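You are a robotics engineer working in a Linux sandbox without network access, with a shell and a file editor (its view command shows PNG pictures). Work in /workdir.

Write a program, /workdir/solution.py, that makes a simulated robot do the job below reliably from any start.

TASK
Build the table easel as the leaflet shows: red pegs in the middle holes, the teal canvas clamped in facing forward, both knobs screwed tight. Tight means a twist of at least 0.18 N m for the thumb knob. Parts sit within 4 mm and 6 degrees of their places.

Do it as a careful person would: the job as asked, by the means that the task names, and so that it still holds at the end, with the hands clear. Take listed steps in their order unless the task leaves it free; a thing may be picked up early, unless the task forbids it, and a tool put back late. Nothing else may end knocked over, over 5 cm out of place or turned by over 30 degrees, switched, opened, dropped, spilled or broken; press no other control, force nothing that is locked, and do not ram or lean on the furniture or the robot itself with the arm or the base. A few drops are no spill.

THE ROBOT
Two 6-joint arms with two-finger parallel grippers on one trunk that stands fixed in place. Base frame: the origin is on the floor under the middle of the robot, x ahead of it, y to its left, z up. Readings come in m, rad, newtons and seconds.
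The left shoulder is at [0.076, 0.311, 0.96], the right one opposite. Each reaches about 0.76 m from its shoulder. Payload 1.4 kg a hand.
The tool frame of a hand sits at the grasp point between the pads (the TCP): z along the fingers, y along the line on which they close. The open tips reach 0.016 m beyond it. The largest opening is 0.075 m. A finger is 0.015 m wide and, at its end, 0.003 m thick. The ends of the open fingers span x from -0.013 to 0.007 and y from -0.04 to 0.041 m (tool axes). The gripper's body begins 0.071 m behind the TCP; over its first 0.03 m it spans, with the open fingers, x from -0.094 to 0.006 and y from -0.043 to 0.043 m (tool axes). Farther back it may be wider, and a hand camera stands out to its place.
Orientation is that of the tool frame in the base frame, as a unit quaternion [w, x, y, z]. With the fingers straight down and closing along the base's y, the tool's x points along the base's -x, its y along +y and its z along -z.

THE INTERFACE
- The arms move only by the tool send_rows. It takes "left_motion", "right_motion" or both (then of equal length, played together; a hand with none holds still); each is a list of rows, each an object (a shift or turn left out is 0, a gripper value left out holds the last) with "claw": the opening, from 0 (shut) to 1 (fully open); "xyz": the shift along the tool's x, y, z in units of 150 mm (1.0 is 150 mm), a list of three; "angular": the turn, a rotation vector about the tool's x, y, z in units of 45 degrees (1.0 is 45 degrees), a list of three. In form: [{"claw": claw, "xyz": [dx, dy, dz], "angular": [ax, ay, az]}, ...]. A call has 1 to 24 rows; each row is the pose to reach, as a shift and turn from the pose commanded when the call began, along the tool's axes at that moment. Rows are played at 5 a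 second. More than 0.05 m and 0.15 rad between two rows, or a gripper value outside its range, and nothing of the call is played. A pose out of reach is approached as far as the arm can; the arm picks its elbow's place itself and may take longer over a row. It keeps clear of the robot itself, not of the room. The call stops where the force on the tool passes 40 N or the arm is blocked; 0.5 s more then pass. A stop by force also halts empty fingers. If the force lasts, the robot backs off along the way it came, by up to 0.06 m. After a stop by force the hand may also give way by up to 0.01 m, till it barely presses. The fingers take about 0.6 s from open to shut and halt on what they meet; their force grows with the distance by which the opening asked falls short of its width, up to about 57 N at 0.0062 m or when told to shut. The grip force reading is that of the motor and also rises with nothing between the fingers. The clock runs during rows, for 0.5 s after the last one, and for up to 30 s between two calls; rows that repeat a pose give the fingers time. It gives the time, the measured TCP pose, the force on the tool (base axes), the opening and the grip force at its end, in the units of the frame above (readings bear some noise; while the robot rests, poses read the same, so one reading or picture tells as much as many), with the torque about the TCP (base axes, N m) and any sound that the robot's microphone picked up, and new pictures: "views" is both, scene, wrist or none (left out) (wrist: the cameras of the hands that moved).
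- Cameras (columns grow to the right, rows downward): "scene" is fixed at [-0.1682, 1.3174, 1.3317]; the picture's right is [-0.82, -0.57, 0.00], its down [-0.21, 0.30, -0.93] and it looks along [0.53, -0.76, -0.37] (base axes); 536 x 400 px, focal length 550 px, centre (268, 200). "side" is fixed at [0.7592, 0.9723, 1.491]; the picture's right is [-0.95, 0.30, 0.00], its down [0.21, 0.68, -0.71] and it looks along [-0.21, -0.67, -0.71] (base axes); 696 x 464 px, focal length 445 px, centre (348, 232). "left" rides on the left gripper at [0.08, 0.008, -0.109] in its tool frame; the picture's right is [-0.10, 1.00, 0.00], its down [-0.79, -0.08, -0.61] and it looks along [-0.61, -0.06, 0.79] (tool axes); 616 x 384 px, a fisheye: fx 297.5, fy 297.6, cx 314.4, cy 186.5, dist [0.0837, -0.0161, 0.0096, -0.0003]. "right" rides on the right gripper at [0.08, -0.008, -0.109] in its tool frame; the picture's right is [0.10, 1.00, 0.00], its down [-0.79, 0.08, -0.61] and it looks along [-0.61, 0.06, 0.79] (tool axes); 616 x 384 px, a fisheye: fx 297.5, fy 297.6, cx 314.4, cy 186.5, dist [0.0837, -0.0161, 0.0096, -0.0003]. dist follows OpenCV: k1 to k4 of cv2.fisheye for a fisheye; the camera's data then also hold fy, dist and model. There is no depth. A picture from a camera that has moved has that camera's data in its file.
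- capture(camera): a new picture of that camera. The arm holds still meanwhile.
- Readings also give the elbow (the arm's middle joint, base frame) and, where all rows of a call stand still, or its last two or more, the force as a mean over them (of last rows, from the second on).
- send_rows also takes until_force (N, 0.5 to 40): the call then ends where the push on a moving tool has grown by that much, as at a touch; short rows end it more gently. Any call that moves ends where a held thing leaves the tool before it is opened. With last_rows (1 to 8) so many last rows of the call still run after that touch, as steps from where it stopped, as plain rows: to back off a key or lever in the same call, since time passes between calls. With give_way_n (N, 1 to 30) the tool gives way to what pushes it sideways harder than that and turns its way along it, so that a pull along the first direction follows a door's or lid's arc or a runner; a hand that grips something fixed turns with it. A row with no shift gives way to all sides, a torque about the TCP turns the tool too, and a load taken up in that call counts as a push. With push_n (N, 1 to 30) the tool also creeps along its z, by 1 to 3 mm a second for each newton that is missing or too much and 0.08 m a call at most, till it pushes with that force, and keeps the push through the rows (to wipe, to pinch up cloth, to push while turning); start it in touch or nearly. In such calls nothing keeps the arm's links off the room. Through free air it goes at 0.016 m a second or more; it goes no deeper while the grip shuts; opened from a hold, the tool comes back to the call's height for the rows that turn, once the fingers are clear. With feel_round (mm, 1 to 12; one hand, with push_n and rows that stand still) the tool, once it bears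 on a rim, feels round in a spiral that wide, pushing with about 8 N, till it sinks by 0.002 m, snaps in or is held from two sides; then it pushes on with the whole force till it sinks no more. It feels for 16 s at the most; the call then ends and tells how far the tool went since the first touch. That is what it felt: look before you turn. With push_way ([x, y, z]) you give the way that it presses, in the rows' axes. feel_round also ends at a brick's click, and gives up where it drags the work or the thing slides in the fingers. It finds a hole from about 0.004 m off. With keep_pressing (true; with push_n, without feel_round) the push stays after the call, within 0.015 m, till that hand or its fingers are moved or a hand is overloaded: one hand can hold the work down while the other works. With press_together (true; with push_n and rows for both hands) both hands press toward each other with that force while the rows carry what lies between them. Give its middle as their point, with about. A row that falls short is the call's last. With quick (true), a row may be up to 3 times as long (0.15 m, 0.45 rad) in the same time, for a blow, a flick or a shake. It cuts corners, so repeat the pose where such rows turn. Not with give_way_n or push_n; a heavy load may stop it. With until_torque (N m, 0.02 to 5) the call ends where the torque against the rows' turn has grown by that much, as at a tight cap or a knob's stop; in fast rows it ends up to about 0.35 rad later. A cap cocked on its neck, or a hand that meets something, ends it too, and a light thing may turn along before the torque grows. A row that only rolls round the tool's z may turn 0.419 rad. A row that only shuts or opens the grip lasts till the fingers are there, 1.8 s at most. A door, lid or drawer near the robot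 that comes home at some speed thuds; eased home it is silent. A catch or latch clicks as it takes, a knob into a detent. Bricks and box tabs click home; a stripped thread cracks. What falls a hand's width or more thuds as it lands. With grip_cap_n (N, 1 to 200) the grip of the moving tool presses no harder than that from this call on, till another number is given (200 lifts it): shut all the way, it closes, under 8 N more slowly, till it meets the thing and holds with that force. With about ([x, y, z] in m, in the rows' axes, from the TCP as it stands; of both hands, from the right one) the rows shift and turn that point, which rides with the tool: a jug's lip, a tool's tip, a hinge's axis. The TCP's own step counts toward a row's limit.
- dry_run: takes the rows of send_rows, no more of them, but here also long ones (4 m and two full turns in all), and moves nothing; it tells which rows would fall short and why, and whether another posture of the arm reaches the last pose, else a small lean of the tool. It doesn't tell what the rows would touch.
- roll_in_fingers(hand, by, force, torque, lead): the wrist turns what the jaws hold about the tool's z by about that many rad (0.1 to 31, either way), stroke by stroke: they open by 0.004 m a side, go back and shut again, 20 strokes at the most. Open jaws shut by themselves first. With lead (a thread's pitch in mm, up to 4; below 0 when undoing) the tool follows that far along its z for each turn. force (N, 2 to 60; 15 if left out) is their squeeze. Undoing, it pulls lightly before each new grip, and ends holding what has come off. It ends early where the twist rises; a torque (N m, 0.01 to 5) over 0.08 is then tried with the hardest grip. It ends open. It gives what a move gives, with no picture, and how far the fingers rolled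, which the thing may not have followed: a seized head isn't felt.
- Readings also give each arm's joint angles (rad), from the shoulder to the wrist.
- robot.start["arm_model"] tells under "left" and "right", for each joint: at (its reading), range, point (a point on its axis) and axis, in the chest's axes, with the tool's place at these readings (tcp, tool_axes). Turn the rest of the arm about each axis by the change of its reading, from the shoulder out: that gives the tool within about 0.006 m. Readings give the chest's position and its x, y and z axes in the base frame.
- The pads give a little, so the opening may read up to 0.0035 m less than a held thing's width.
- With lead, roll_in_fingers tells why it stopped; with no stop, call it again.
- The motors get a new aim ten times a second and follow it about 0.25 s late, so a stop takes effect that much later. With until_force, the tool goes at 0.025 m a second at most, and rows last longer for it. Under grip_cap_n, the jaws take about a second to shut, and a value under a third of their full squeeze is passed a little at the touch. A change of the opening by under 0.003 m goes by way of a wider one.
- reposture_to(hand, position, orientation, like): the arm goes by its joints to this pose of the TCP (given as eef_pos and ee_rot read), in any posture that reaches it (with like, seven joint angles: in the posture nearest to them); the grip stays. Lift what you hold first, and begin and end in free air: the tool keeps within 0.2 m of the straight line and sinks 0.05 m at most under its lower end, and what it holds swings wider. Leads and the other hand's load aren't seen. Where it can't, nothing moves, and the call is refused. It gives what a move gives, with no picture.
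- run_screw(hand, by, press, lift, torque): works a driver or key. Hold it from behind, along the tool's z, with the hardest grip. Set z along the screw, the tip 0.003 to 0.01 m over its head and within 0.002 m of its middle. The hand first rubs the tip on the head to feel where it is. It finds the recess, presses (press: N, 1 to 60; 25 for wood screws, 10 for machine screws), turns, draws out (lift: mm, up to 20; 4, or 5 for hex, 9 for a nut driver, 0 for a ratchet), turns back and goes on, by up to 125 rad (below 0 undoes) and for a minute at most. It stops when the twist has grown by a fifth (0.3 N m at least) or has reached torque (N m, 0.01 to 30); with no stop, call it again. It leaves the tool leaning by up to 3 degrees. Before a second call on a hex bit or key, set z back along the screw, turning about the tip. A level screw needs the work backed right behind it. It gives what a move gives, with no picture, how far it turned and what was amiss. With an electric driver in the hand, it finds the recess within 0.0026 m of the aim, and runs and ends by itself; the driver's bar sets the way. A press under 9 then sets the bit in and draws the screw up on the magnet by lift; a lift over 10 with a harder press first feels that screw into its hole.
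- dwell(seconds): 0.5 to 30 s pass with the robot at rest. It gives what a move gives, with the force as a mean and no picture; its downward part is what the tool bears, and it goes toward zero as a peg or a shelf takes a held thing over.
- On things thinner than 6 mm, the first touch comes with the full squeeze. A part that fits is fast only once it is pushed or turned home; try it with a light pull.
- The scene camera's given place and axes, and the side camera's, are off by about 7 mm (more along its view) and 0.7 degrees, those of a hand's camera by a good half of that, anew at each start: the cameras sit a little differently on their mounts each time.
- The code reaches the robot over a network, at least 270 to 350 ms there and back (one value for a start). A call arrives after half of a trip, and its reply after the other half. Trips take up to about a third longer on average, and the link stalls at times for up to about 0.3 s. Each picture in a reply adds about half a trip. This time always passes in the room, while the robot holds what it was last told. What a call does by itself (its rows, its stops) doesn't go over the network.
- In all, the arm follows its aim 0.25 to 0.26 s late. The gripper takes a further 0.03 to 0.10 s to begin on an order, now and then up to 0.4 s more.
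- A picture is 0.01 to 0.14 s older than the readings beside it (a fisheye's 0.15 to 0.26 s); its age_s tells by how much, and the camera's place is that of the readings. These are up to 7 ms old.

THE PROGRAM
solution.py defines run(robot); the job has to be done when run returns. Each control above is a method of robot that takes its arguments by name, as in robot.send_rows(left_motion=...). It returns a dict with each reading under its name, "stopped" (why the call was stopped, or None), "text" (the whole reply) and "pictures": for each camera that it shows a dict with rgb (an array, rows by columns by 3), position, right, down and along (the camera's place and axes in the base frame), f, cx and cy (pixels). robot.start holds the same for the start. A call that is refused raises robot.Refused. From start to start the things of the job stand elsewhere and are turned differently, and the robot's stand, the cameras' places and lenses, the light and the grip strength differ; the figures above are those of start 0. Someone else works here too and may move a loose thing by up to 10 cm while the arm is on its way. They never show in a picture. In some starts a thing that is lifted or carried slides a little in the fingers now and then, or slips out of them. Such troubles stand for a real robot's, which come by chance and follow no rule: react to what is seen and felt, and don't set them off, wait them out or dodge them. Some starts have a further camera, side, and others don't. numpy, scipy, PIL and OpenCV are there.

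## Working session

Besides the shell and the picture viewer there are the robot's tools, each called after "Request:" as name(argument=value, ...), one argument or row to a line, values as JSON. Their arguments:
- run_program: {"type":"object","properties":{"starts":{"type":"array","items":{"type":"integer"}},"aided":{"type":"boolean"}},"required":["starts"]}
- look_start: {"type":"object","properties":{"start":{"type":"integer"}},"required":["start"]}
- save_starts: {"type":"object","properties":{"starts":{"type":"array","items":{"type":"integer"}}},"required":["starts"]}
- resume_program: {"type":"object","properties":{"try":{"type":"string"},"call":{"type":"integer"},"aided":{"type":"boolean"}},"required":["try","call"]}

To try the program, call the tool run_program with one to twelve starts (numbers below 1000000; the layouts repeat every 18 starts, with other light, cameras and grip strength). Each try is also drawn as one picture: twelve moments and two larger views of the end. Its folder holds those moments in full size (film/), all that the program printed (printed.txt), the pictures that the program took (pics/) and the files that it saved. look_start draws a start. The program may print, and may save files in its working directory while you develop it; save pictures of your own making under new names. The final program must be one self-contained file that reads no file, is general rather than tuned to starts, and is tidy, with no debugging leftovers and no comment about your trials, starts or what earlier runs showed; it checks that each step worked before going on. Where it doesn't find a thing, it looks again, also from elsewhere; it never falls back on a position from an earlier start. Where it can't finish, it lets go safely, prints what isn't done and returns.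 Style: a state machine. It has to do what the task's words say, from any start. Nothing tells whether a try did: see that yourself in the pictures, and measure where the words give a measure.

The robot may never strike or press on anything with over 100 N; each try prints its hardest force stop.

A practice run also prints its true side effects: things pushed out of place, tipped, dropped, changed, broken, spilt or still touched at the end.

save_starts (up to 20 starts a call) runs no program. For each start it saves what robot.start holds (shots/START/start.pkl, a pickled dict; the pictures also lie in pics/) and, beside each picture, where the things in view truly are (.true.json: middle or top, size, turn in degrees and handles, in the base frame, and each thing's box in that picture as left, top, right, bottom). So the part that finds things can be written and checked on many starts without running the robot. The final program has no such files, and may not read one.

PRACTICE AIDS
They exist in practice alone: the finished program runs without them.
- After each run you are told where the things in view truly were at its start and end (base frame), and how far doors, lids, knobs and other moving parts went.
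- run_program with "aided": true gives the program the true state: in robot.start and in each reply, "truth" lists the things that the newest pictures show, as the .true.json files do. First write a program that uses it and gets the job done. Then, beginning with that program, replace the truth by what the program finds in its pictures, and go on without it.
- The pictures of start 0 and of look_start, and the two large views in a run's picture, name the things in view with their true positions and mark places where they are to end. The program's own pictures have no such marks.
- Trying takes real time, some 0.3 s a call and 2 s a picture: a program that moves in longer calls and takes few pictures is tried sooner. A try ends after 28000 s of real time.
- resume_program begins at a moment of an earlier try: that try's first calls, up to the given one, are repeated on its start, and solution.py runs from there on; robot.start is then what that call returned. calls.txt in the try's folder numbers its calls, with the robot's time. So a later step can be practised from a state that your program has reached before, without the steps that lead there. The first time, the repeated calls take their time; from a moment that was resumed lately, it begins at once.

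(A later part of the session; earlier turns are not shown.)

```bash
cd /workdir && cat src/d_vision.py src/e_belief.py
```

```text
from c_parts import *

# ---------------------------------------------------------------- pictures

# Colours as log(red / green), log(blue / green) and log(brightness), all against the table's:
# the middle and the spread of each.
COLOURS = {
    "table": ((0.0, 0.0, 0.0), (0.045, 0.05, 0.7)),
    "wood": ((0.42, -0.17, 0.4), (0.09, 0.09, 0.7)),
    "brown": ((0.43, -0.07, -0.35), (0.07, 0.08, 0.45)),
    "maroon": ((0.51, -0.01, -0.2), (0.09, 0.09, 0.6)),
    "red": ((1.1, 0.05, -0.2), (0.25, 0.15, 0.7)),
    "black": ((0.19, 0.18, -0.75), (0.08, 0.09, 0.5)),
    "steel": ((0.17, 0.15, -0.1), (0.08, 0.09, 1.0)),
    "teal": ((-0.55, 0.12, -0.1), (0.25, 0.12, 0.6)),
    "white": ((0.24, 0.15, 0.7), (0.08, 0.09, 0.35)),
}
USUAL_TABLE_COLOUR = vec(-0.2, -0.2, 5.5)


class Lens:
    """How a hand's fisheye camera maps the room onto its pixels."""

    def __init__(self, picture):
        self.focal = vec(picture["f"], picture.get("fy", picture["f"]))
        self.centre, self.bend = vec(picture["cx"], picture["cy"]), np.array(picture["dist"], float)
        self.size = vec(*np.shape(picture["rgb"])[1::-1])

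    def project(self, points):
        """Pixels of points that are given in the camera's frame."""
        off_axis = np.hypot(points[..., 0], points[..., 1]) + 1e-12
        t = np.minimum(np.arctan2(off_axis, points[..., 2]), 1.6)
        k, t2 = self.bend, t * t
        scale = t * (1 + t2 * (k[0] + t2 * (k[1] + t2 * (k[2] + t2 * k[3])))) / off_axis
        return self.centre + self.focal * points[..., :2] * scale[..., None]

    def inside(self, pixels, border=3):
        return ((pixels > border) & (pixels < self.size - 1 - border)).all(-1)


class View(Lens):
    """A picture of a hand's camera, with what the robot read when it was taken."""

    def __init__(self, arms, hand, picture):
        super().__init__(picture)
        self.hand, table_colour = hand, arms[hand].table_colour
        self.postures = {side: (arm.q, arm.opening) for side, arm in arms.items()}
        self.q = inverse(hand, camera_pose(picture) @ inv(arms[hand].mount))[0]
        self.image = cv2.GaussianBlur(np.array(picture["rgb"], np.float32), (0, 0), 0.6)
        red, green, blue = np.moveaxis(cv2.GaussianBlur(self.image, (0, 0), 0.5) + 4, 2, 0)
        tints = np.log(np.dstack([red / green, blue / green, red + green + blue]))
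        table = (np.abs(tints[..., :2] - table_colour[:2]).max(2) < 0.13) & (tints[..., 0] < -0.05)
        self.table_colour = np.median(tints[table], 0) if table.mean() > 0.03 else table_colour
        self.tints = tints - np.float32(self.table_colour)
        self.likenesses = {}

    def hands(self, belief):
        """Both hands as they stood when the picture was taken, as (shape, pose)."""
        return [part for side, (q, opening) in self.postures.items()
                for part in hand_shapes(opening, belief.arms[side].tool(self.q if side == self.hand else q))]

    def likeness(self, colours):
        """For each pixel, from 0 to 1, how well it fits one of these colours."""
        if colours not in self.likenesses:
            away = np.min([(((self.tints - np.float32(COLOURS[c][0])) / np.float32(COLOURS[c][1]))
                            ** 2).sum(2) for c in colours], axis=0)
            self.likenesses[colours] = np.minimum(2 * np.exp(-0.5 * away), 1)
        return self.likenesses[colours]

    def edge_peaks(self, pixels, normals, reach, colours, inner, outer):
        """Along each normal, the likeliest edges within reach: their offsets and their scores.
        inner and outer tell whether the side before it has these colours and the side beyond
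        it others."""
        steps = np.arange(-reach - 3, reach + 3.01, 0.5)
        line = pixels[:, None] + steps[:, None] * normals[:, None]
        across = normals[:, None, ::-1] * vec(-1, 1)
        before, middle, after = (sample(self.image, line + k * across, cv2.INTER_CUBIC)
                                 for k in (-1.2, 0, 1.2))
        profile = (before + middle + after) / 3
        slope = np.linalg.norm(profile[:, 6:-4] - profile[:, 4:-6], axis=2)
        askew = np.linalg.norm(after - before, axis=2)[:, 5:-5] / 2.4
        strength = (slope - askew) / (profile[:, 5:-5].mean(2) + 30)
        like = sample(self.likeness(colours), line)
        score = np.clip((strength - 0.02) / 0.09, 0, 1)
        score *= 1 - inner[:, None] * 0.85 * (1 - np.maximum(like[:, :-10], like[:, 2:-8]))
        score *= 1 - outer[:, None] * 0.7 * np.minimum(like[:, 10:], like[:, 8:-2])
        a, b, c = slope[:, :-2], slope[:, 1:-1], slope[:, 2:]
        score = np.where((b >= a) & (b > c) & self.inside(line[:, 6:-6], 1), score[:, 1:-1], 0)
        offset = steps[6:-6] + np.clip(0.25 * (a - c) / np.minimum(a - 2 * b + c, -1e-9), -0.5, 0.5)
        best = np.argsort(-score, axis=1)[:, :2 + int(reach / 6)]
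        return np.take_along_axis(offset, best, 1), np.take_along_axis(score, best, 1)


def sample(image, pixels, how=cv2.INTER_LINEAR):
    return cv2.remap(image, pixels.astype(np.float32), None, how, borderMode=cv2.BORDER_REPLICATE)


def camera_pose(picture):
    u, _, vt = np.linalg.svd(np.column_stack([picture[k] for k in ("right", "down", "along")]))
    return pose(u @ vt, picture["position"])


def hidden(eye, points, placed, grown):
    """Which points lie behind one of the placed shapes, given as (shape, pose)."""
    result = np.zeros(len(points), bool)
    rays = points - eye
    lengths = (rays ** 2).sum(1)
    for shape, T in placed:
        toward = apply(T, shape.middle) - eye
        nearest = np.clip(rays @ toward / lengths, 0, 1)[:, None] * rays - toward
        near = np.flatnonzero(((nearest ** 2).sum(1) < (shape.radius + grown) ** 2) & ~result)
        if len(near):
            back = inv(T)
            result[near] = shape.hides(apply(back, eye), apply(back, points[near]), grown)
    return result


# ---------------------------------------------------------------- fitting a shape to a picture's edges

class Outline:
    """The edges of a placed shape that a camera should see, as short search lines."""

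    def __init__(self, view, camera, shape, T, pivot, others, alike):
        to_camera, eye = inv(camera) @ T, camera[:3, 3]
        k, points, outward, contour = shape.edges_seen_from(apply(inv(T), eye))
        seen = apply(to_camera, points)
        pixels = view.project(seen)
        run = (view.project(seen + 1e-5 * shape.tangents[k] @ to_camera[:3, :3].T) - pixels) / 1e-5
        length = np.linalg.norm(run, axis=1) * shape.spacing[k]
        spacing = np.clip(length.sum() / 260, 2.0, 7.0)
        use = np.flatnonzero(shape.lots[k] < length / spacing)
        use = use[~shape.hides(apply(inv(T), eye), shape.points[k[use]], -0.0003)]
        self.whole = len(use)
        use = use[view.inside(pixels[use]) & (seen[use, 2] > 0.015)]
        use = use[~hidden(eye, apply(T, points[use]), others, 0.0015)]
        k, seen, self.pixels, run = k[use], seen[use], pixels[use], run[use]
        points, outward = apply(T, points[use]), outward[use] @ T[:3, :3].T
        normals = run[:, ::-1] * vec(-1, 1) / (np.linalg.norm(run, axis=1, keepdims=True) + 1e-9)
        slope = np.stack([((view.project(seen + 1e-5 * e) - self.pixels) * normals).sum(1)
                          for e in camera[:3, :3]], 1) / 1e-5
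        sign = np.where((slope * outward).sum(1) < 0, -1.0, 1.0)[:, None]
        self.normals, slope = normals * sign, slope * sign
        self.jacobian = np.hstack([slope, np.cross(points - pivot, slope)])
        beyond = eye + 6 * (points + 0.002 * outward - eye)
        self.contour, self.rim = contour[use], shape.rim[k]
        self.free = self.contour & ~hidden(eye, beyond, alike + [(shape, T)], 0.0)
        self.weight = np.where(self.free | self.rim, 1.0, 0.4) * np.minimum(spacing / 4, 1)
        self.scale = np.median(np.linalg.norm(slope, axis=1)) if len(use) else 1.0

    def search(self, view, reach, colours):
        inner = np.where(self.contour | self.rim, 1.0, 0.6)
        self.offsets, self.scores = view.edge_peaks(self.pixels, self.normals, reach, colours,
                                                    inner, self.free * 1.0)

    def agreement(self, motions, blur):
        """For each motion, line and edge found there, how well the moved line meets that edge."""
        misses = (motions @ self.jacobian.T)[..., None] - self.offsets
        return self.scores * np.exp(-0.5 * np.minimum((misses / blur) ** 2, 30))

    def best_motion(self, start, spread, blurs, random):
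        """The likeliest small motion of the shape and its precision; the shape is expected at
        the motion start, with this covariance."""
        prior = np.linalg.inv(spread)

        def worth(motions, blur):
            fit = np.log(0.1 + self.agreement(motions, blur).sum(2)) @ self.weight
            return 0.5 * fit - 0.5 * (((motions - start) @ prior) * (motions - start)).sum(1)

        motions = np.zeros((1, 6))
        if blurs[0] > 1.5:
            draws = random.standard_normal((500, 6)) * random.uniform(0.3, 1.5, (500, 1))
            motions = np.vstack([motions, start + draws @ np.linalg.cholesky(spread).T])
            motions = motions[np.argsort(-worth(motions, blurs[0]))[:10]]
        J = self.jacobian
        for blur in blurs:
            share = self.agreement(motions, blur)
            share *= self.weight[:, None] / (0.1 + share.sum(2, keepdims=True)) / blur ** 2
            precision = (J.T * share.sum(2)[:, None]) @ J
            pull = (share * self.offsets).sum(2) @ J + prior @ start
            motions = np.linalg.solve(precision + prior, pull[..., None])[..., 0]
        best = np.argmax(worth(motions, blurs[-1]))
        return motions[best], precision[best]


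GOOD_FIT = 0.62


class Fit:
    """A shape's pose fitted to one picture. motion is how far it went from the expected pose
    (a shift of the pivot and a turn); quality is the share of its outline that was found."""

    def __init__(self, view, camera, shape, T, colours, spread, others, alike, random):
        self.pivot = pivot = apply(T, shape.middle)
        self.motion, self.precision = np.zeros(6), np.zeros((6, 6))
        self.quality = self.evidence = self.lines = self.share = 0.0
        doubt = None
        for _ in range(4):
            step = shift(*(pivot + self.motion[:3])) @ pose(rotation(self.motion[3:])) @ shift(*-pivot)
            outline = Outline(view, camera, shape, step @ T, pivot + self.motion[:3], others, alike)
            if len(outline.pixels) < 8:
                self.quality = self.evidence = self.lines = self.share = 0.0
                return
            J = outline.jacobian
            if doubt is None:
                doubt = np.percentile(np.sqrt(((J @ spread) * J).sum(1)), 80)
            finest = max(0.7, 0.0002 * outline.scale)
            outline.search(view, int(np.clip(2.5 * doubt + 2.5, 3, 45)), colours)
            blurs = np.geomspace(np.clip(doubt / 2.5, 1.5 * finest, 7), finest, 6)
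            motion, self.precision = outline.best_motion(-self.motion, spread, blurs, random)
            self.motion = self.motion + motion
            found = np.minimum(2 * outline.agreement(motion[None], 1.3 * finest)[0].max(1), 1)
            firm = outline.weight * np.where(outline.free | outline.rim, 1.0, 0.4)
            self.quality, self.evidence = found @ firm / firm.sum(), found @ firm
            self.lines, self.share = firm.sum(), len(found) / outline.whole
            doubt = np.percentile(np.abs(J @ motion), 90) / 6
            if doubt < 0.25:
                return

    @property
    def good(self):
        return self.quality > GOOD_FIT and self.evidence > 6
from d_vision import *

# ---------------------------------------------------------------- what is believed about arms and parts

# Standard deviations of an arm's unknowns. Its joints truly stand off their readings by an offset,
# a gain, a sag under gravity and a play that changes with every move; its camera and its fingers
# sit a little off their places.
ARM_DOUBT = np.concatenate([
    vec(15, 30, 35, 45, 25, 30), vec(8, 10, 14, 10, 5, 4), vec(0, 2, 4, 12, 15, 12),
    vec(3.5, 2.5, 2.5, 3, 3, 3), vec(3, 3, 5, 12, 12, 12), vec(1, 1, 1, 6, 6, 6)]) * 1e-3
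OFFSET, GAIN, SAG, PLAY, MOUNT, TIP = (slice(6 * k, 6 * k + 6) for k in range(6))
USUAL_JOINTS = vec(0, 0.6, 1.7, 0.5, 0, 0)
PLAY_KEPT = vec(0.75, 1, 1, 1, 0.97, 0.97)
MOST_BODIES = 20

PAINT = {"foot": ("wood",), "upright": ("wood",), "ledge": ("wood",), "rail": ("wood",),
         "clamp": ("maroon",), "peg": ("red",), "knob": ("black",), "cup": ("steel", "black"),
         "canvas": ("teal", "white", "wood"), "peg block": ("brown",), "canvas block": ("brown",),
         "leaflet": ("white",)}


def nudge(v):
    return pose(rotation(v[3:]), v[:3])


def lever(T, pivot):
    """Turns a small motion in the frame T into one of the pivot, along the base's axes."""
    R = T[:3, :3]
    return np.block([[R, np.cross(R.T, pivot - T[:3, 3]).T], [np.zeros((3, 3)), R]])


def fit_floor(camera, shape, T):
    """The covariance of the error that all of a shape's edges in one picture share."""
    ray = apply(T, shape.middle) - camera[:3, 3]
    across = 1e-4 + 8e-4 * norm(ray) + 3e-3 * norm(ray) ** 2
    floor = np.diag(np.repeat([across, 1e-3 + across / shape.radius / 2], 3) ** 2)
    floor[:3, :3] += np.outer(ray, ray) * (across / shape.radius / 2) ** 2
    return floor


def hand_shapes(opening, T):
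    return [(jaws(round(opening * 1000)), T), (PALM, T @ shift(0, 0, 0.004))]


def gravity_torques(hand, q):
    T, places, ways = forward(hand, q, True)
    weights = ((12, places[..., 1:3, :].mean(-2)), (9, places[..., 2:4, :].mean(-2)),
               (5, places[..., 4, :]), (7, T[..., :3, :] @ vec(-0.04, 0, -0.1, 1)))
    torques = np.zeros(np.shape(q))
    for (weight, centre), last in zip(weights, (2, 3, 4, 6)):
        arm = np.cross(centre[..., None, :] - places, -weight * EZ)
        torques[..., :last] += (ways * arm).sum(-1)[..., :last]
    return torques - vec(0, 6, 3, 0, 0, 0)


class Arm:
    """An arm's readings, its last command and its errors as far as they are known."""

    def __init__(self, hand, first, mount):
        self.hand, self.mount = hand, mount
        self.slots = slice(first, first + len(ARM_DOUBT))
        self.errors = np.zeros(len(ARM_DOUBT))
        self.q, self.opening, self.force = np.zeros(6), FULL_OPENING, np.zeros(3)
        self.table_colour = USUAL_TABLE_COLOUR
        self.command, self.aim, self.lens = np.eye(4), self.q, None
        self.bias, self.rests, self.recent = np.zeros(6), 0, {}

    def terms(self, q):
        return np.ones(6), q - USUAL_JOINTS, gravity_torques(self.hand, q), np.ones(6)

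    def joint_errors(self, q):
        return sum(self.errors[part] * term
                   for part, term in zip((OFFSET, GAIN, SAG, PLAY), self.terms(q)))

    def links(self, q):
        T, places, ways = forward(self.hand, q + self.joint_errors(q), True)
        return T @ nudge(self.errors[TIP]), places, ways

    def tool(self, q=None):
        """Where the tool truly is at these readings."""
        q = self.q if q is None else q
        key = q.tobytes() + self.errors.tobytes()
        if key not in self.recent:
            self.recent = {**dict(list(self.recent.items())[-20:]), key: self.links(q)[0]}
        return self.recent[key]

    def camera_in_tool(self):
        return self.mount @ nudge(self.errors[MOUNT])

    def solve(self, T):
        """The readings at which the tool is truly at T, and the room that the joints have there."""
        true, bend = inverse(self.hand, T @ inv(nudge(self.errors[TIP])))
        q = true - self.joint_errors(true - self.errors[OFFSET])
        return q, np.minimum(joint_room(q), bend - 0.1)

    def jacobian(self, pivot, with_mount):
        """How a point of the tool (or of the camera) moves with this arm's errors."""
        T, places, ways = self.links(self.q)
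        joints = np.vstack([np.cross(ways, pivot - places).T, ways.T])
        return np.hstack([joints * term for term in self.terms(self.q)]
                         + [lever(T @ self.camera_in_tool(), pivot) * with_mount, lever(T, pivot)])

    def gripper(self):
        return hand_shapes(self.opening, self.tool())


class Body:
    """A thing in the room: on the table (no parent), in a hand (an Arm) or on another body."""

    def __init__(self, kind, slots, T):
        self.kind, self.shape, self.slots = kind, SHAPES[kind], slots
        self.parent, self.local, self.built_in = None, T, False

    @property
    def pose(self):
        return frame_of(self.parent) @ self.local

    @property
    def middle(self):
        return apply(self.pose, self.shape.middle)


def frame_of(parent):
    if parent is None:
        return np.eye(4)
    return parent.tool() if isinstance(parent, Arm) else parent.pose


class Belief:
    """A Kalman filter over both arms' errors and the poses of all bodies."""

    def __init__(self, mounts):
        n = len(ARM_DOUBT)
        self.arms = {hand: Arm(hand, k * n, mounts[hand]) for k, hand in enumerate(HANDS)}
        self.bodies, self.table = [], None
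        self.spread = np.zeros((2 * n + 6 * MOST_BODIES,) * 2)
        self.random = np.random.default_rng(0)
        for arm in self.arms.values():
            self.reset(arm.slots, np.diag(ARM_DOUBT ** 2))

    def reset(self, slots, spread):
        self.spread[slots, :] = self.spread[:, slots] = 0
        self.spread[slots, slots] = spread

    def all(self, kind):
        return [body for body in self.bodies if body.kind == kind]

    def held(self, arm):
        return next((body for body in self.bodies if body.parent is arm), None)

    def add(self, kind, T, doubt):
        taken = [body.slots.start for body in self.bodies]
        first = next(k for k in range(2 * len(ARM_DOUBT), len(self.spread), 6) if k not in taken)
        self.bodies.append(Body(kind, slice(first, first + 6), T))
        self.put(self.bodies[-1], None, T, doubt)
        return self.bodies[-1]

    def put(self, body, parent, T, doubt):
        """Start anew with the body at T, carried by the parent. See loosen for the doubt."""
        body.parent, body.local = parent, inv(frame_of(parent)) @ T
        self.reset(body.slots, 0)
        self.loosen(body, doubt)

    def loosen(self, body, doubt, axes=None):
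        """Add doubt about a body's pose: three shifts and three turns about a frame's axes
        (the base's axes at the body's middle, unless a frame is given)."""
        axes = shift(*body.middle) if axes is None else axes
        A = np.linalg.solve(lever(body.pose, body.middle), lever(axes, body.middle))
        A[5] *= body.kind not in ROUND
        self.spread[body.slots, body.slots] += A @ np.diag(np.square(doubt)) @ A.T

    def arm_moved(self, arm, q):
        way = np.abs(q - arm.q).max()
        arm.q = q
        if way > 0.002:
            kept = PLAY_KEPT * np.exp(-way / 0.6)
            play = slice(arm.slots.start + PLAY.start, arm.slots.start + PLAY.stop)
            arm.errors[PLAY] *= kept
            self.spread[play, :] *= kept[:, None]
            self.spread[:, play] *= kept
            self.spread[play, play] += np.diag((1 - kept ** 2) * ARM_DOUBT[PLAY] ** 2)

    def jacobian(self, thing, pivot, with_mount=False):
        """How a point that rides with a body or an arm moves with all the unknowns."""
        J = np.zeros((6, len(self.spread)))
        while isinstance(thing, Body):
            J[:, thing.slots] = lever(thing.pose, pivot)
            thing = thing.parent
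        if thing is not None:
            J[:, thing.slots] = thing.jacobian(pivot, with_mount)
        return J

    def doubt_between(self, a, b, point):
        """The covariance of how a stands to b, at this point."""
        J = self.jacobian(a, point) - self.jacobian(b, point)
        return J @ self.spread @ J.T

    def camera(self, view):
        arm = self.arms[view.hand]
        self.arm_moved(arm, view.q)
        return arm.tool() @ arm.camera_in_tool()

    def scenery(self, view, without=None):
        """Everything that may stand in the camera's way in a view, as (shape, pose)."""
        return [(body.shape, body.pose) for body in self.bodies if body is not without] + view.hands(self)

    def fit(self, view, body):
        camera = self.camera(view)
        J = self.jacobian(body, body.middle) - self.jacobian(self.arms[view.hand], body.middle, True)
        alike = [(other.shape, other.pose) for other in self.bodies
                 if other is not body and set(PAINT[other.kind]) & set(PAINT[body.kind])]
        floor = fit_floor(camera, body.shape, body.pose)
        fit = Fit(view, camera, body.shape, body.pose, PAINT[body.kind],
                  J @ self.spread @ J.T + floor, self.scenery(view, body), alike, self.random)
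        fit.jacobian, fit.floor = J, floor
        return fit

    def learn(self, fit):
        link = self.spread @ fit.jacobian.T
        spread = fit.jacobian @ link + fit.floor
        change = link @ np.linalg.solve(spread, fit.motion)
        self.spread -= link @ np.linalg.solve(np.eye(6) + fit.precision @ spread, fit.precision) @ link.T
        self.spread = (self.spread + self.spread.T) / 2
        for arm in self.arms.values():
            arm.errors += change[arm.slots]
        for body in self.bodies:
            body.local = body.local @ nudge(change[body.slots])

    def observe(self, view, bodies):
        """Fit these bodies to the picture in turn and learn from the good fits."""
        fits = {}
        for body in bodies:
            fit = self.fit(view, body)
            if fit.quality < 0.75 and fit.lines > 12:
                before = self.spread.copy()
                self.unsettle(body)
                wider = self.fit(view, body)
                if wider.quality > max(GOOD_FIT, fit.quality + 0.15):
                    fit = wider
                else:
                    self.spread = before
            if fit.good:
                self.learn(fit)
            fits[body] = fit
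        return fits

    def unsettle(self, body):
        """Allow for the body having been pushed, or having slid in the fingers."""
        if body.parent is None:
            self.loosen(body, (0.006, 0.006, 0, 0, 0, 0.06))
        elif isinstance(body.parent, Arm):
            self.loosen(body, (0.004, 0.0005, 0.004, 0.02, 0.12, 0.02), body.parent.tool())
        else:
            self.loosen(body, (0.002, 0.002, 0.008, 0.04, 0.03, 0.01), body.pose)

    def seat_camera(self, view):
        """Learn from the open fingers' outlines how the camera sits on the hand."""
        arm = self.arms[view.hand]
        shape = jaws(round(arm.opening * 1000))
        camera, T = self.camera(view), arm.tool()
        pivot = apply(T, shape.middle)
        J = self.jacobian(arm, pivot) - self.jacobian(arm, pivot, True)
        floor = fit_floor(camera, shape, T)
        fit = Fit(view, camera, shape, T, ("black", "steel"), J @ self.spread @ J.T + floor,
                  [(PALM, T @ shift(0, 0, 0.012))], [], self.random)
        fit.jacobian, fit.floor = J, floor
        if fit.quality > 0.5:
            self.learn(fit)
        return fit
```

```bash
cd /workdir && cat src/f_motion.py src/g_survey.py
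```

```text
from e_belief import *

# ---------------------------------------------------------------- keeping clear

FAR = 0.03
TRAVEL_GAP = 0.018
LINK_RADIUS = 0.042


class Trouble(Exception):
    """A step did not work; the text says what was seen or felt."""


def link_balls(places):
    """Centres of balls that cover an arm from its shoulder to its wrist."""
    shares = np.linspace(0, 1, 6)[:, None]
    return np.concatenate([places[..., k, None, :] * (1 - shares) + places[..., k + 1, None, :] * shares
                           for k in (1, 2)] + [places[..., 4:5, :]], -2)


def lowest(shape, poses):
    """How far the shape keeps above the table at each pose."""
    return (poses[:, 2, :3] @ shape.corners.T).min(1) + poses[:, 2, 3] - TABLE_Z


def hand_gaps(poses, opening, obstacles, on_table=False):
    """The least gap, up to FAR, of a hand at each of these poses. With on_table, the fingertips
    may come down to the table."""
    fingers = jaws(round(opening * 1000))
    gaps = [lowest(PALM, poses), lowest(CAMERA, poses), np.full(len(poses), FAR)]
    tips = lowest(fingers, poses)
    gaps.append(np.where(tips > -0.0015, FAR, tips) if on_table else tips)
    gaps += [shape_gap(shape, poses, still, T, FAR)
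             for shape in (fingers, PALM, CAMERA) for still, T in obstacles]
    return np.min(gaps, axis=0)


class Room:
    """What an arm has to keep clear of, with its opening and its load as (shape, pose in the
    tool). The load may come near the obstacles that are listed as mates."""

    def __init__(self, arm, opening, obstacles, load=None, mates=(), other=None):
        self.arm, self.opening, self.load = arm, opening, load
        self.obstacles, self.mates, self.other = list(obstacles), list(mates), other

    def gaps(self, Q, on_table=False):
        """The least gap, up to FAR, at each of these joint readings. With on_table, the
        fingertips and the load may come down to the table."""
        poses, places, _ = self.arm.links(np.atleast_2d(Q))
        balls, trunk = link_balls(places), [(TRUNK, np.eye(4))]
        gaps = [hand_gaps(poses, self.opening, self.obstacles + self.mates + trunk, on_table)]
        moving = [(shape, poses) for shape in (jaws(round(self.opening * 1000)), PALM, CAMERA)]
        if self.load:
            shape, where = self.load[0], poses @ self.load[1]
            moving.append((shape, where))
            gaps += [shape_gap(shape, where, still, T, FAR) for still, T in self.obstacles + trunk]
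            gaps += [] if on_table else [lowest(shape, where)]
        for still, T in self.obstacles + self.mates:
            gaps.append(still.gap(apply(inv(T), balls), FAR + LINK_RADIUS).min(1) - LINK_RADIUS)
        if self.other:
            gaps += self.gaps_to_other_arm(moving, balls)
        return np.min(gaps, axis=0)

    def gaps_to_other_arm(self, moving, balls):
        extra = 0.012
        T, places, _ = self.other.links(self.other.q)
        theirs, reach = link_balls(places), FAR + LINK_RADIUS + extra
        gaps = [np.linalg.norm(balls[:, :, None] - theirs, axis=3).min((1, 2)) - 2 * LINK_RADIUS]
        for shape, where in moving:
            local = (theirs - where[:, None, :3, 3]) @ where[:, :3, :3]
            gaps.append(shape.gap(local, reach).min(1) - LINK_RADIUS)
        for still in (jaws(round(self.other.opening * 1000)), PALM, CAMERA):
            gaps.append(still.gap(apply(inv(T), balls), reach).min(1) - LINK_RADIUS)
            gaps += [shape_gap(shape, where, still, T, FAR + extra) for shape, where in moving]
        return [gap - extra for gap in gaps]

    def route(self, start, goal, random):
        """Waypoints of a clear way between two postures, or None. Two trees of ways grow from
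        the ends; near the ends, the way may be as tight as they are."""
        ends, widening = np.minimum(self.gaps([start, goal]) - 0.002, TRAVEL_GAP), 0.25

        def advance(a, b):
            """How far from a toward b the way is clear."""
            Q = np.linspace(a, b, 2 + int(joint_way(a, b) / 0.010))
            needed = np.minimum(np.minimum(ends[0] + widening * joint_way(Q, start),
                                           ends[1] + widening * joint_way(Q, goal)), TRAVEL_GAP)
            for first in range(1, len(Q), 16):
                tight = np.flatnonzero(self.gaps(Q[first:first + 16]) < needed[first:first + 16])
                if len(tight):
                    return Q[max(first + tight[0] - 2, 0)]
            return b

        if advance(start, goal) is goal:
            return [start, goal]
        trees = [[start]], [[goal]]
        for attempt in range(500):
            mine, theirs = trees[attempt % 2], trees[1 - attempt % 2]
            widening = 0.25 / (1 + attempt / 40)
            way = mine[random.integers(len(mine)) * (random.random() < 0.7)]
            via = advance(way[-1], self.waypoint(way[-1], theirs[0][0], attempt, random))
            if joint_way(via, way[-1]) < 0.015:
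                continue
            mine.append(way + [via])
            for rest in (theirs[0], min(theirs, key=lambda w: joint_way(w[-1], via)))[len(theirs) == 1:]:
                if advance(via, rest[-1]) is rest[-1]:
                    way = mine[-1] + rest[::-1]
                    way, k = way[::-1] if attempt % 2 else way, 1
                    while k < len(way) - 1:
                        if advance(way[k - 1], way[k + 1]) is way[k + 1]:
                            del way[k]
                        else:
                            k += 1
                    return way
        return None

    def waypoint(self, near, far, attempt, random):
        """A posture worth trying on the way: raised, drawn back, and more random as attempts fail."""
        wild = min(attempt / 60, 1) * random.random()
        q = near + random.uniform(0, 0.6) ** 2 * (far - near) * (random.random() > wild)
        T = forward(self.arm.hand, q + random.normal(0, 0.02 + 0.3 * wild ** 2, 6))
        inward = unit((arm_base(self.arm.hand) - T[:3, 3]) * vec(1, 1, 0))
        T = moved(T, random.uniform(0, 0.4) ** 2 * EZ + random.uniform(0, 0.33) ** 2 * inward
                  - random.uniform(0, 0.3) ** 2 * T[:3, 2] + random.normal(0, 0.06 * wild, 3))
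        return np.clip(inverse(self.arm.hand, T)[0], JOINT_LOW + 0.05, JOINT_HIGH - 0.05)


def joint_way(a, b):
    """About how far the hand's farthest point travels between two postures."""
    return np.linalg.norm((a - b) * vec(0.55, 0.5, 0.4, 0.28, 0.22, 0.14), axis=-1)


# ---------------------------------------------------------------- moving the arms

# How far a joint's command has to lead before friction lets the joint follow.
STICTION = vec(4, 17, 13, 13, 10, 7) * 1e-3
SHAKE = STICTION * vec(1, 1, -1, 1, 1, 1)
STIFFNESS = vec(80, 80, 80, 10, 10, 10)
DROOP = vec(0, 1.5, 3.3, -1, 0, 0) * 1e-3
WEIGHT = {"upright": 0.4, "ledge": 1.1, "canvas": 0.6, "clamp": 0.5, "rail": 0.2}


def tool_reading(reply, hand):
    w, x, y, z = reply[hand + "_ee_rot"]
    return pose(Rotation.from_quat([x, y, z, w]).as_matrix(), reply[hand + "_eef_pos"])


def give(arm, Q, force, point):
    """By how much the commands must lead the joints for a point of the tool to exert this force."""
    T, places, ways = arm.links(Q)
    levers = (T[..., :3, :] @ np.r_[point, 1])[..., None, :] - places
    return (ways * np.cross(levers, force)).sum(-1) / STIFFNESS


def shaken(Q, strength):
    """These postures with a small shake added, which keeps the joints from sticking."""
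    return Q + (strength * (-1) ** np.arange(len(Q)))[:, None] * SHAKE


class Driver:
    """Moves the arms and takes pictures, and keeps the belief's readings up to date."""

    def __init__(self, robot):
        self.robot, start = robot, robot.start
        self.belief = Belief({hand: inv(tool_reading(start, hand)) @ camera_pose(start["pictures"][hand])
                              for hand in HANDS})
        self.arms = self.belief.arms
        self.read(start)
        for hand, arm in self.arms.items():
            arm.command, arm.lens = tool_reading(start, hand), Lens(start["pictures"][hand])
            arm.aim = arm.q

    def other(self, arm):
        return next(a for a in self.arms.values() if a is not arm)

    def read(self, reply):
        for hand, arm in self.arms.items():
            self.belief.arm_moved(arm, inverse(hand, tool_reading(reply, hand))[0])
            arm.opening = reply[hand + "_opening"]
            arm.force = np.array(reply[hand + "_contact_force"], float)
        return reply

    def picture(self, arm):
        shot = self.robot.capture(camera=arm.hand)["pictures"][arm.hand]
        view = View(self.arms, arm.hand, shot)
        arm.table_colour = view.table_colour
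        return view

    def room(self, arm, mates=(), without=(), opening=None):
        """The arm's surroundings as they are believed to be now."""
        held = self.belief.held(arm)
        rest = [b for b in self.belief.bodies if b is not held and b not in without]
        return Room(arm, arm.opening if opening is None else opening,
                    [(b.shape, b.pose) for b in rest if b not in mates],
                    held and (held.shape, held.local),
                    [(b.shape, b.pose) for b in rest if b in mates], self.other(arm))

    def send(self, arm, poses, opening=None, **options):
        """Command these poses, one per row."""
        for first in range(0, len(poses), 24):
            rows = []
            for T in poses[first:first + 24]:
                step = inv(arm.command) @ T
                rows.append({"xyz": (step[:3, 3] / 0.15).tolist(),
                             "angular": (rotvec(step) / (np.pi / 4)).tolist()})
                if opening is not None:
                    rows[-1]["claw"] = float(np.clip(opening / FULL_OPENING, 0, 1))
            reply = self.read(self.robot.send_rows(**{arm.hand + "_motion": rows}, **options))
            arm.command = T
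            held = self.belief.held(arm)
            if reply["stopped"]:
                self.resume(arm, reply)
            if held and opening is None and arm.opening < 0.004:
                raise Trouble(f"the jaws are empty: the {held.kind} has slipped out")
            if reply["stopped"]:
                raise Trouble(f"the {arm.hand} arm was stopped: {reply['stopped']}")
        return reply

    def resume(self, arm, reply):
        """After a call that ended where it liked, command the pose at which the tool rests."""
        arm.command, arm.aim = tool_reading(reply, arm.hand), arm.q
        try:
            self.read(self.robot.reposture_to(hand=arm.hand, position=list(reply[arm.hand + "_eef_pos"]),
                                              orientation=list(reply[arm.hand + "_ee_rot"])))
        except self.robot.Refused:
            pass

    def play(self, arm, Q, **options):
        """Command these joint readings, one per row; steps that are too long are divided."""
        Q, held = np.array(Q) + arm.bias - DROOP, self.belief.held(arm)
        if held:
            Q += give(arm, Q, WEIGHT.get(held.kind, 0.0) * EZ, apply(held.local, held.shape.middle))
        Q = np.clip(Q, JOINT_LOW - 0.02, JOINT_HIGH + 0.02)
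        poses, last = [], arm.command
        for T in forward(arm.hand, Q):
            distance, angle = apart(last, T)
            n = 1 + int(max(distance / 0.048, angle / 0.145))
            poses += [blend(last, T, (k + 1) / n) for k in range(n)]
            last = T
        return self.send(arm, poses, **options)

    def paced(self, arm, way, speed):
        """Postures along these waypoints, one per row, at up to this speed and gently at the ends."""
        Q = np.vstack([np.linspace(a, b, 2 + int(joint_way(a, b) / 0.004)) for a, b in zip(way, way[1:])])
        T = forward(arm.hand, Q)
        cosines = (np.einsum("nij,nij->n", T[1:, :3, :3], T[:-1, :3, :3]) - 1) / 2
        rows = np.maximum(np.linalg.norm(np.diff(T[:, :3, 3], axis=0), axis=1) / (0.2 * speed),
                          np.arccos(np.clip(cosines, -1, 1)) / min(0.13, speed))
        rows = np.r_[0, np.cumsum(rows + 1e-9)]
        n = int(rows[-1] + 2.5)
        steps = np.minimum(np.minimum(np.arange(1, n + 1), np.arange(n, 0, -1)) / 2.5, 1)
        at = np.cumsum(steps) / steps.sum() * rows[-1]
        return np.column_stack([np.interp(at, rows, joint) for joint in Q.T])

    def follow(self, arm, way, speed, **options):
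        """Go along the waypoints, leading each joint by its friction."""
        Q = self.paced(arm, way, speed)
        lead, leads = np.zeros(6), []
        for step in np.diff(np.vstack([way[0], Q]), axis=0):
            lead = np.clip(lead + 4 * step, -0.7 * STICTION, 0.7 * STICTION)
            leads.append(lead)
        arm.aim = way[-1]
        return self.play(arm, np.vstack([Q + leads, Q[-1] + lead]), **options)

    def travel(self, arm, goal, speed=0.2, opening=None, mates=()):
        """Go to a posture along a clear way."""
        widest = None if opening is None else max(opening, arm.opening)
        way = self.room(arm, mates, opening=widest).route(arm.q, goal, self.belief.random)
        if way is None:
            raise Trouble(f"no clear way for the {arm.hand} arm")
        arm.bias, arm.rests = np.zeros(6), 0
        self.follow(arm, way, speed, opening=opening)

    def straight(self, arm, start, goal, count=None):
        """Postures that take the tool along a straight line."""
        count = count or 2 + int(apart(start, goal)[0] / 0.01)
        return arm.solve(np.array([blend(start, goal, s) for s in np.linspace(0, 1, count)]))[0]

    def line(self, arm, goal, speed=0.06, **options):
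        return self.follow(arm, self.straight(arm, arm.tool(), goal), speed, **options)

    def glide(self, arm, goal, step=0.002, shake=1.3, push=None, **options):
        """Go straight to the goal in small, shaken steps, so that friction leaves little of a
        miss. push is a force and the point of the tool that is to exert it."""
        start = arm.tool(arm.aim)
        distance, angle = apart(start, goal)
        Q = self.straight(arm, start, goal, 2 + int(max(distance / step, angle / 0.02)))[1:]
        arm.aim, tail = Q[-1], shake * vec(1, 1, 0.9, 0.75, 0.55, 0)
        Q = shaken(np.vstack([Q, np.tile(Q[-1], (6, 1))]), np.r_[np.full(len(Q), shake), tail])
        return self.play(arm, Q + (give(arm, Q, *push) if push else 0), **options)

    def hover(self, arm, goal, step=0.004):
        """Glide to a goal in free air, and make up from then on for the sag that shows there."""
        self.glide(arm, goal, step)
        arm.rests = min(arm.rests + 1, 4)
        arm.bias = arm.bias + (arm.aim - arm.q) / (arm.rests + 0.7)

    def relax(self, arm):
        """Stop pressing on whatever the tool touches."""
        arm.aim = arm.q
        self.play(arm, [arm.q, arm.q])

    def jaws_to(self, arm, opening, **options):
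        return self.send(arm, [arm.command] * 2, opening, **options)
from f_motion import *

# ---------------------------------------------------------------- looking

# Joint angles, in degrees, from which the hands' cameras see the whole table between them.
SURVEY = {
    "left": ((-26, 5, 92, 81, 1, 26), (-32, 40, 49, 80, 12, 22), (-17, 35, 61, 72, 6, -39),
             (15, 19, 91, 70, -10, 40), (22, 20, 76, 63, 11, -31), (38, 10, 88, 81, -7, -39)),
    "right": ((41, 21, 74, 78, 9, -31), (37, 42, 46, 80, -13, -32), (21, 24, 84, 66, 8, -72),
              (3, 33, 65, 62, -5, 46), (12, 19, 77, 73, -20, -2), (6, -5, 102, 81, 0, 4)),
}
PARKED = vec(1.0, -0.05, 1.45, 1.2, 0, 0)


def parked(arm):
    return PARKED * vec(SIDE[arm.hand], 1, 1, 1, 1, 1)


def table_outline(belief, views):
    """The table's top as a flat solid, from where the pictures show its colour."""
    x, y = np.meshgrid(np.arange(0.1, 1.1, 0.005), np.arange(-0.8, 1.1, 0.005), indexing="ij")
    cells = np.dstack([x, y, np.full(x.shape, TABLE_Z)])
    green = np.zeros(x.shape, bool)
    for view in views:
        seen = apply(inv(belief.camera(view)), cells)
        pixels = view.project(seen)
        green |= (view.inside(pixels) & (np.linalg.norm(seen, axis=2) < 0.6)
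                  & (sample(view.likeness(("table",)), pixels) > 0.6))
    labels, _ = ndimage.label(ndimage.binary_opening(green, iterations=2))
    top = cells[labels == 1 + np.argmax(np.bincount(labels.ravel())[1:])]
    top = top[ConvexHull(top[:, :2]).vertices]
    return Solid(np.vstack([top - EZ, top + EZ]))


def vantages(arm, point, room, distances, random, count=1500):
    """Clear postures from which the arm's camera looks at the point past its own fingers."""
    out = point - arm_base(arm.hand)
    R = (axis_turns(2, np.arctan2(out[1], out[0]) + random.uniform(-0.5, 0.5, count))
         @ axis_turns(1, -random.uniform(-0.1, 1.6, count))
         @ axis_turns(0, random.uniform(-0.9, 0.9, count))
         @ axis_turns(2, random.uniform(-1.8, 1.8, count)) @ TOOL_DOWN)
    rays = np.column_stack([random.uniform(-0.4, 0.4, count), random.uniform(-0.42, -0.18, count),
                            np.ones(count)])
    rays *= (random.uniform(*distances, count) / np.linalg.norm(rays, axis=1))[:, None]
    poses = np.tile(np.eye(4), (count, 1, 1))
    poses[:, :3, :3] = R
    poses[:, :3, 3] = point - np.einsum("nij,nj->ni", R, apply(arm.camera_in_tool(), rays))
    Q, spare = arm.solve(poses)
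    Q = Q[spare > 0.08][:150]
    return Q[room.gaps(Q) > TRAVEL_GAP] if len(Q) else Q


def best_vantages(belief, arm, other, points, bodies, room):
    """Postures for a look, first those whose picture would tell most about how the two bodies
    stand to each other at these points."""
    pivot = np.mean(points, axis=0)
    J = np.vstack([belief.jacobian(body, pivot) for body in bodies])
    prior = np.diag(np.tile(vec(4e-4, 4e-4, 4e-4, 4e-3, 4e-3, 4e-3) ** 2, 3))
    prior[:12, :12] += J @ belief.spread @ J.T
    prior[12:, 12:] *= 50
    between = np.vstack([lever(shift(*pivot), point)[:3] for point in points])
    between = np.hstack([between, -between, 0 * between])
    scored = []
    for q in vantages(arm, pivot, room, (0.11, 0.32), belief.random)[:30]:
        T = arm.tool(q)
        precision = np.linalg.inv(prior)
        for k, body in enumerate(bodies):
            others = ([(b.shape, b.pose) for b in belief.bodies if b is not body]
                      + hand_shapes(arm.opening, T) + other.gripper())
            outline = Outline(arm.lens, T @ arm.camera_in_tool(), body.shape, body.pose, pivot, others, [])
            A = np.zeros((len(outline.pixels), 18))
            A[:, 6 * k:6 * k + 6], A[:, 12:] = outline.jacobian, -outline.jacobian
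            precision += A.T @ (A * outline.weight[:, None] * 0.3)
        scored.append((np.sqrt(np.trace(between @ np.linalg.inv(precision) @ between.T) / len(points))
                       + 1e-4 * joint_way(q, arm.q), q))
    return [q for _, q in sorted(scored, key=lambda pair: pair[0])]
```

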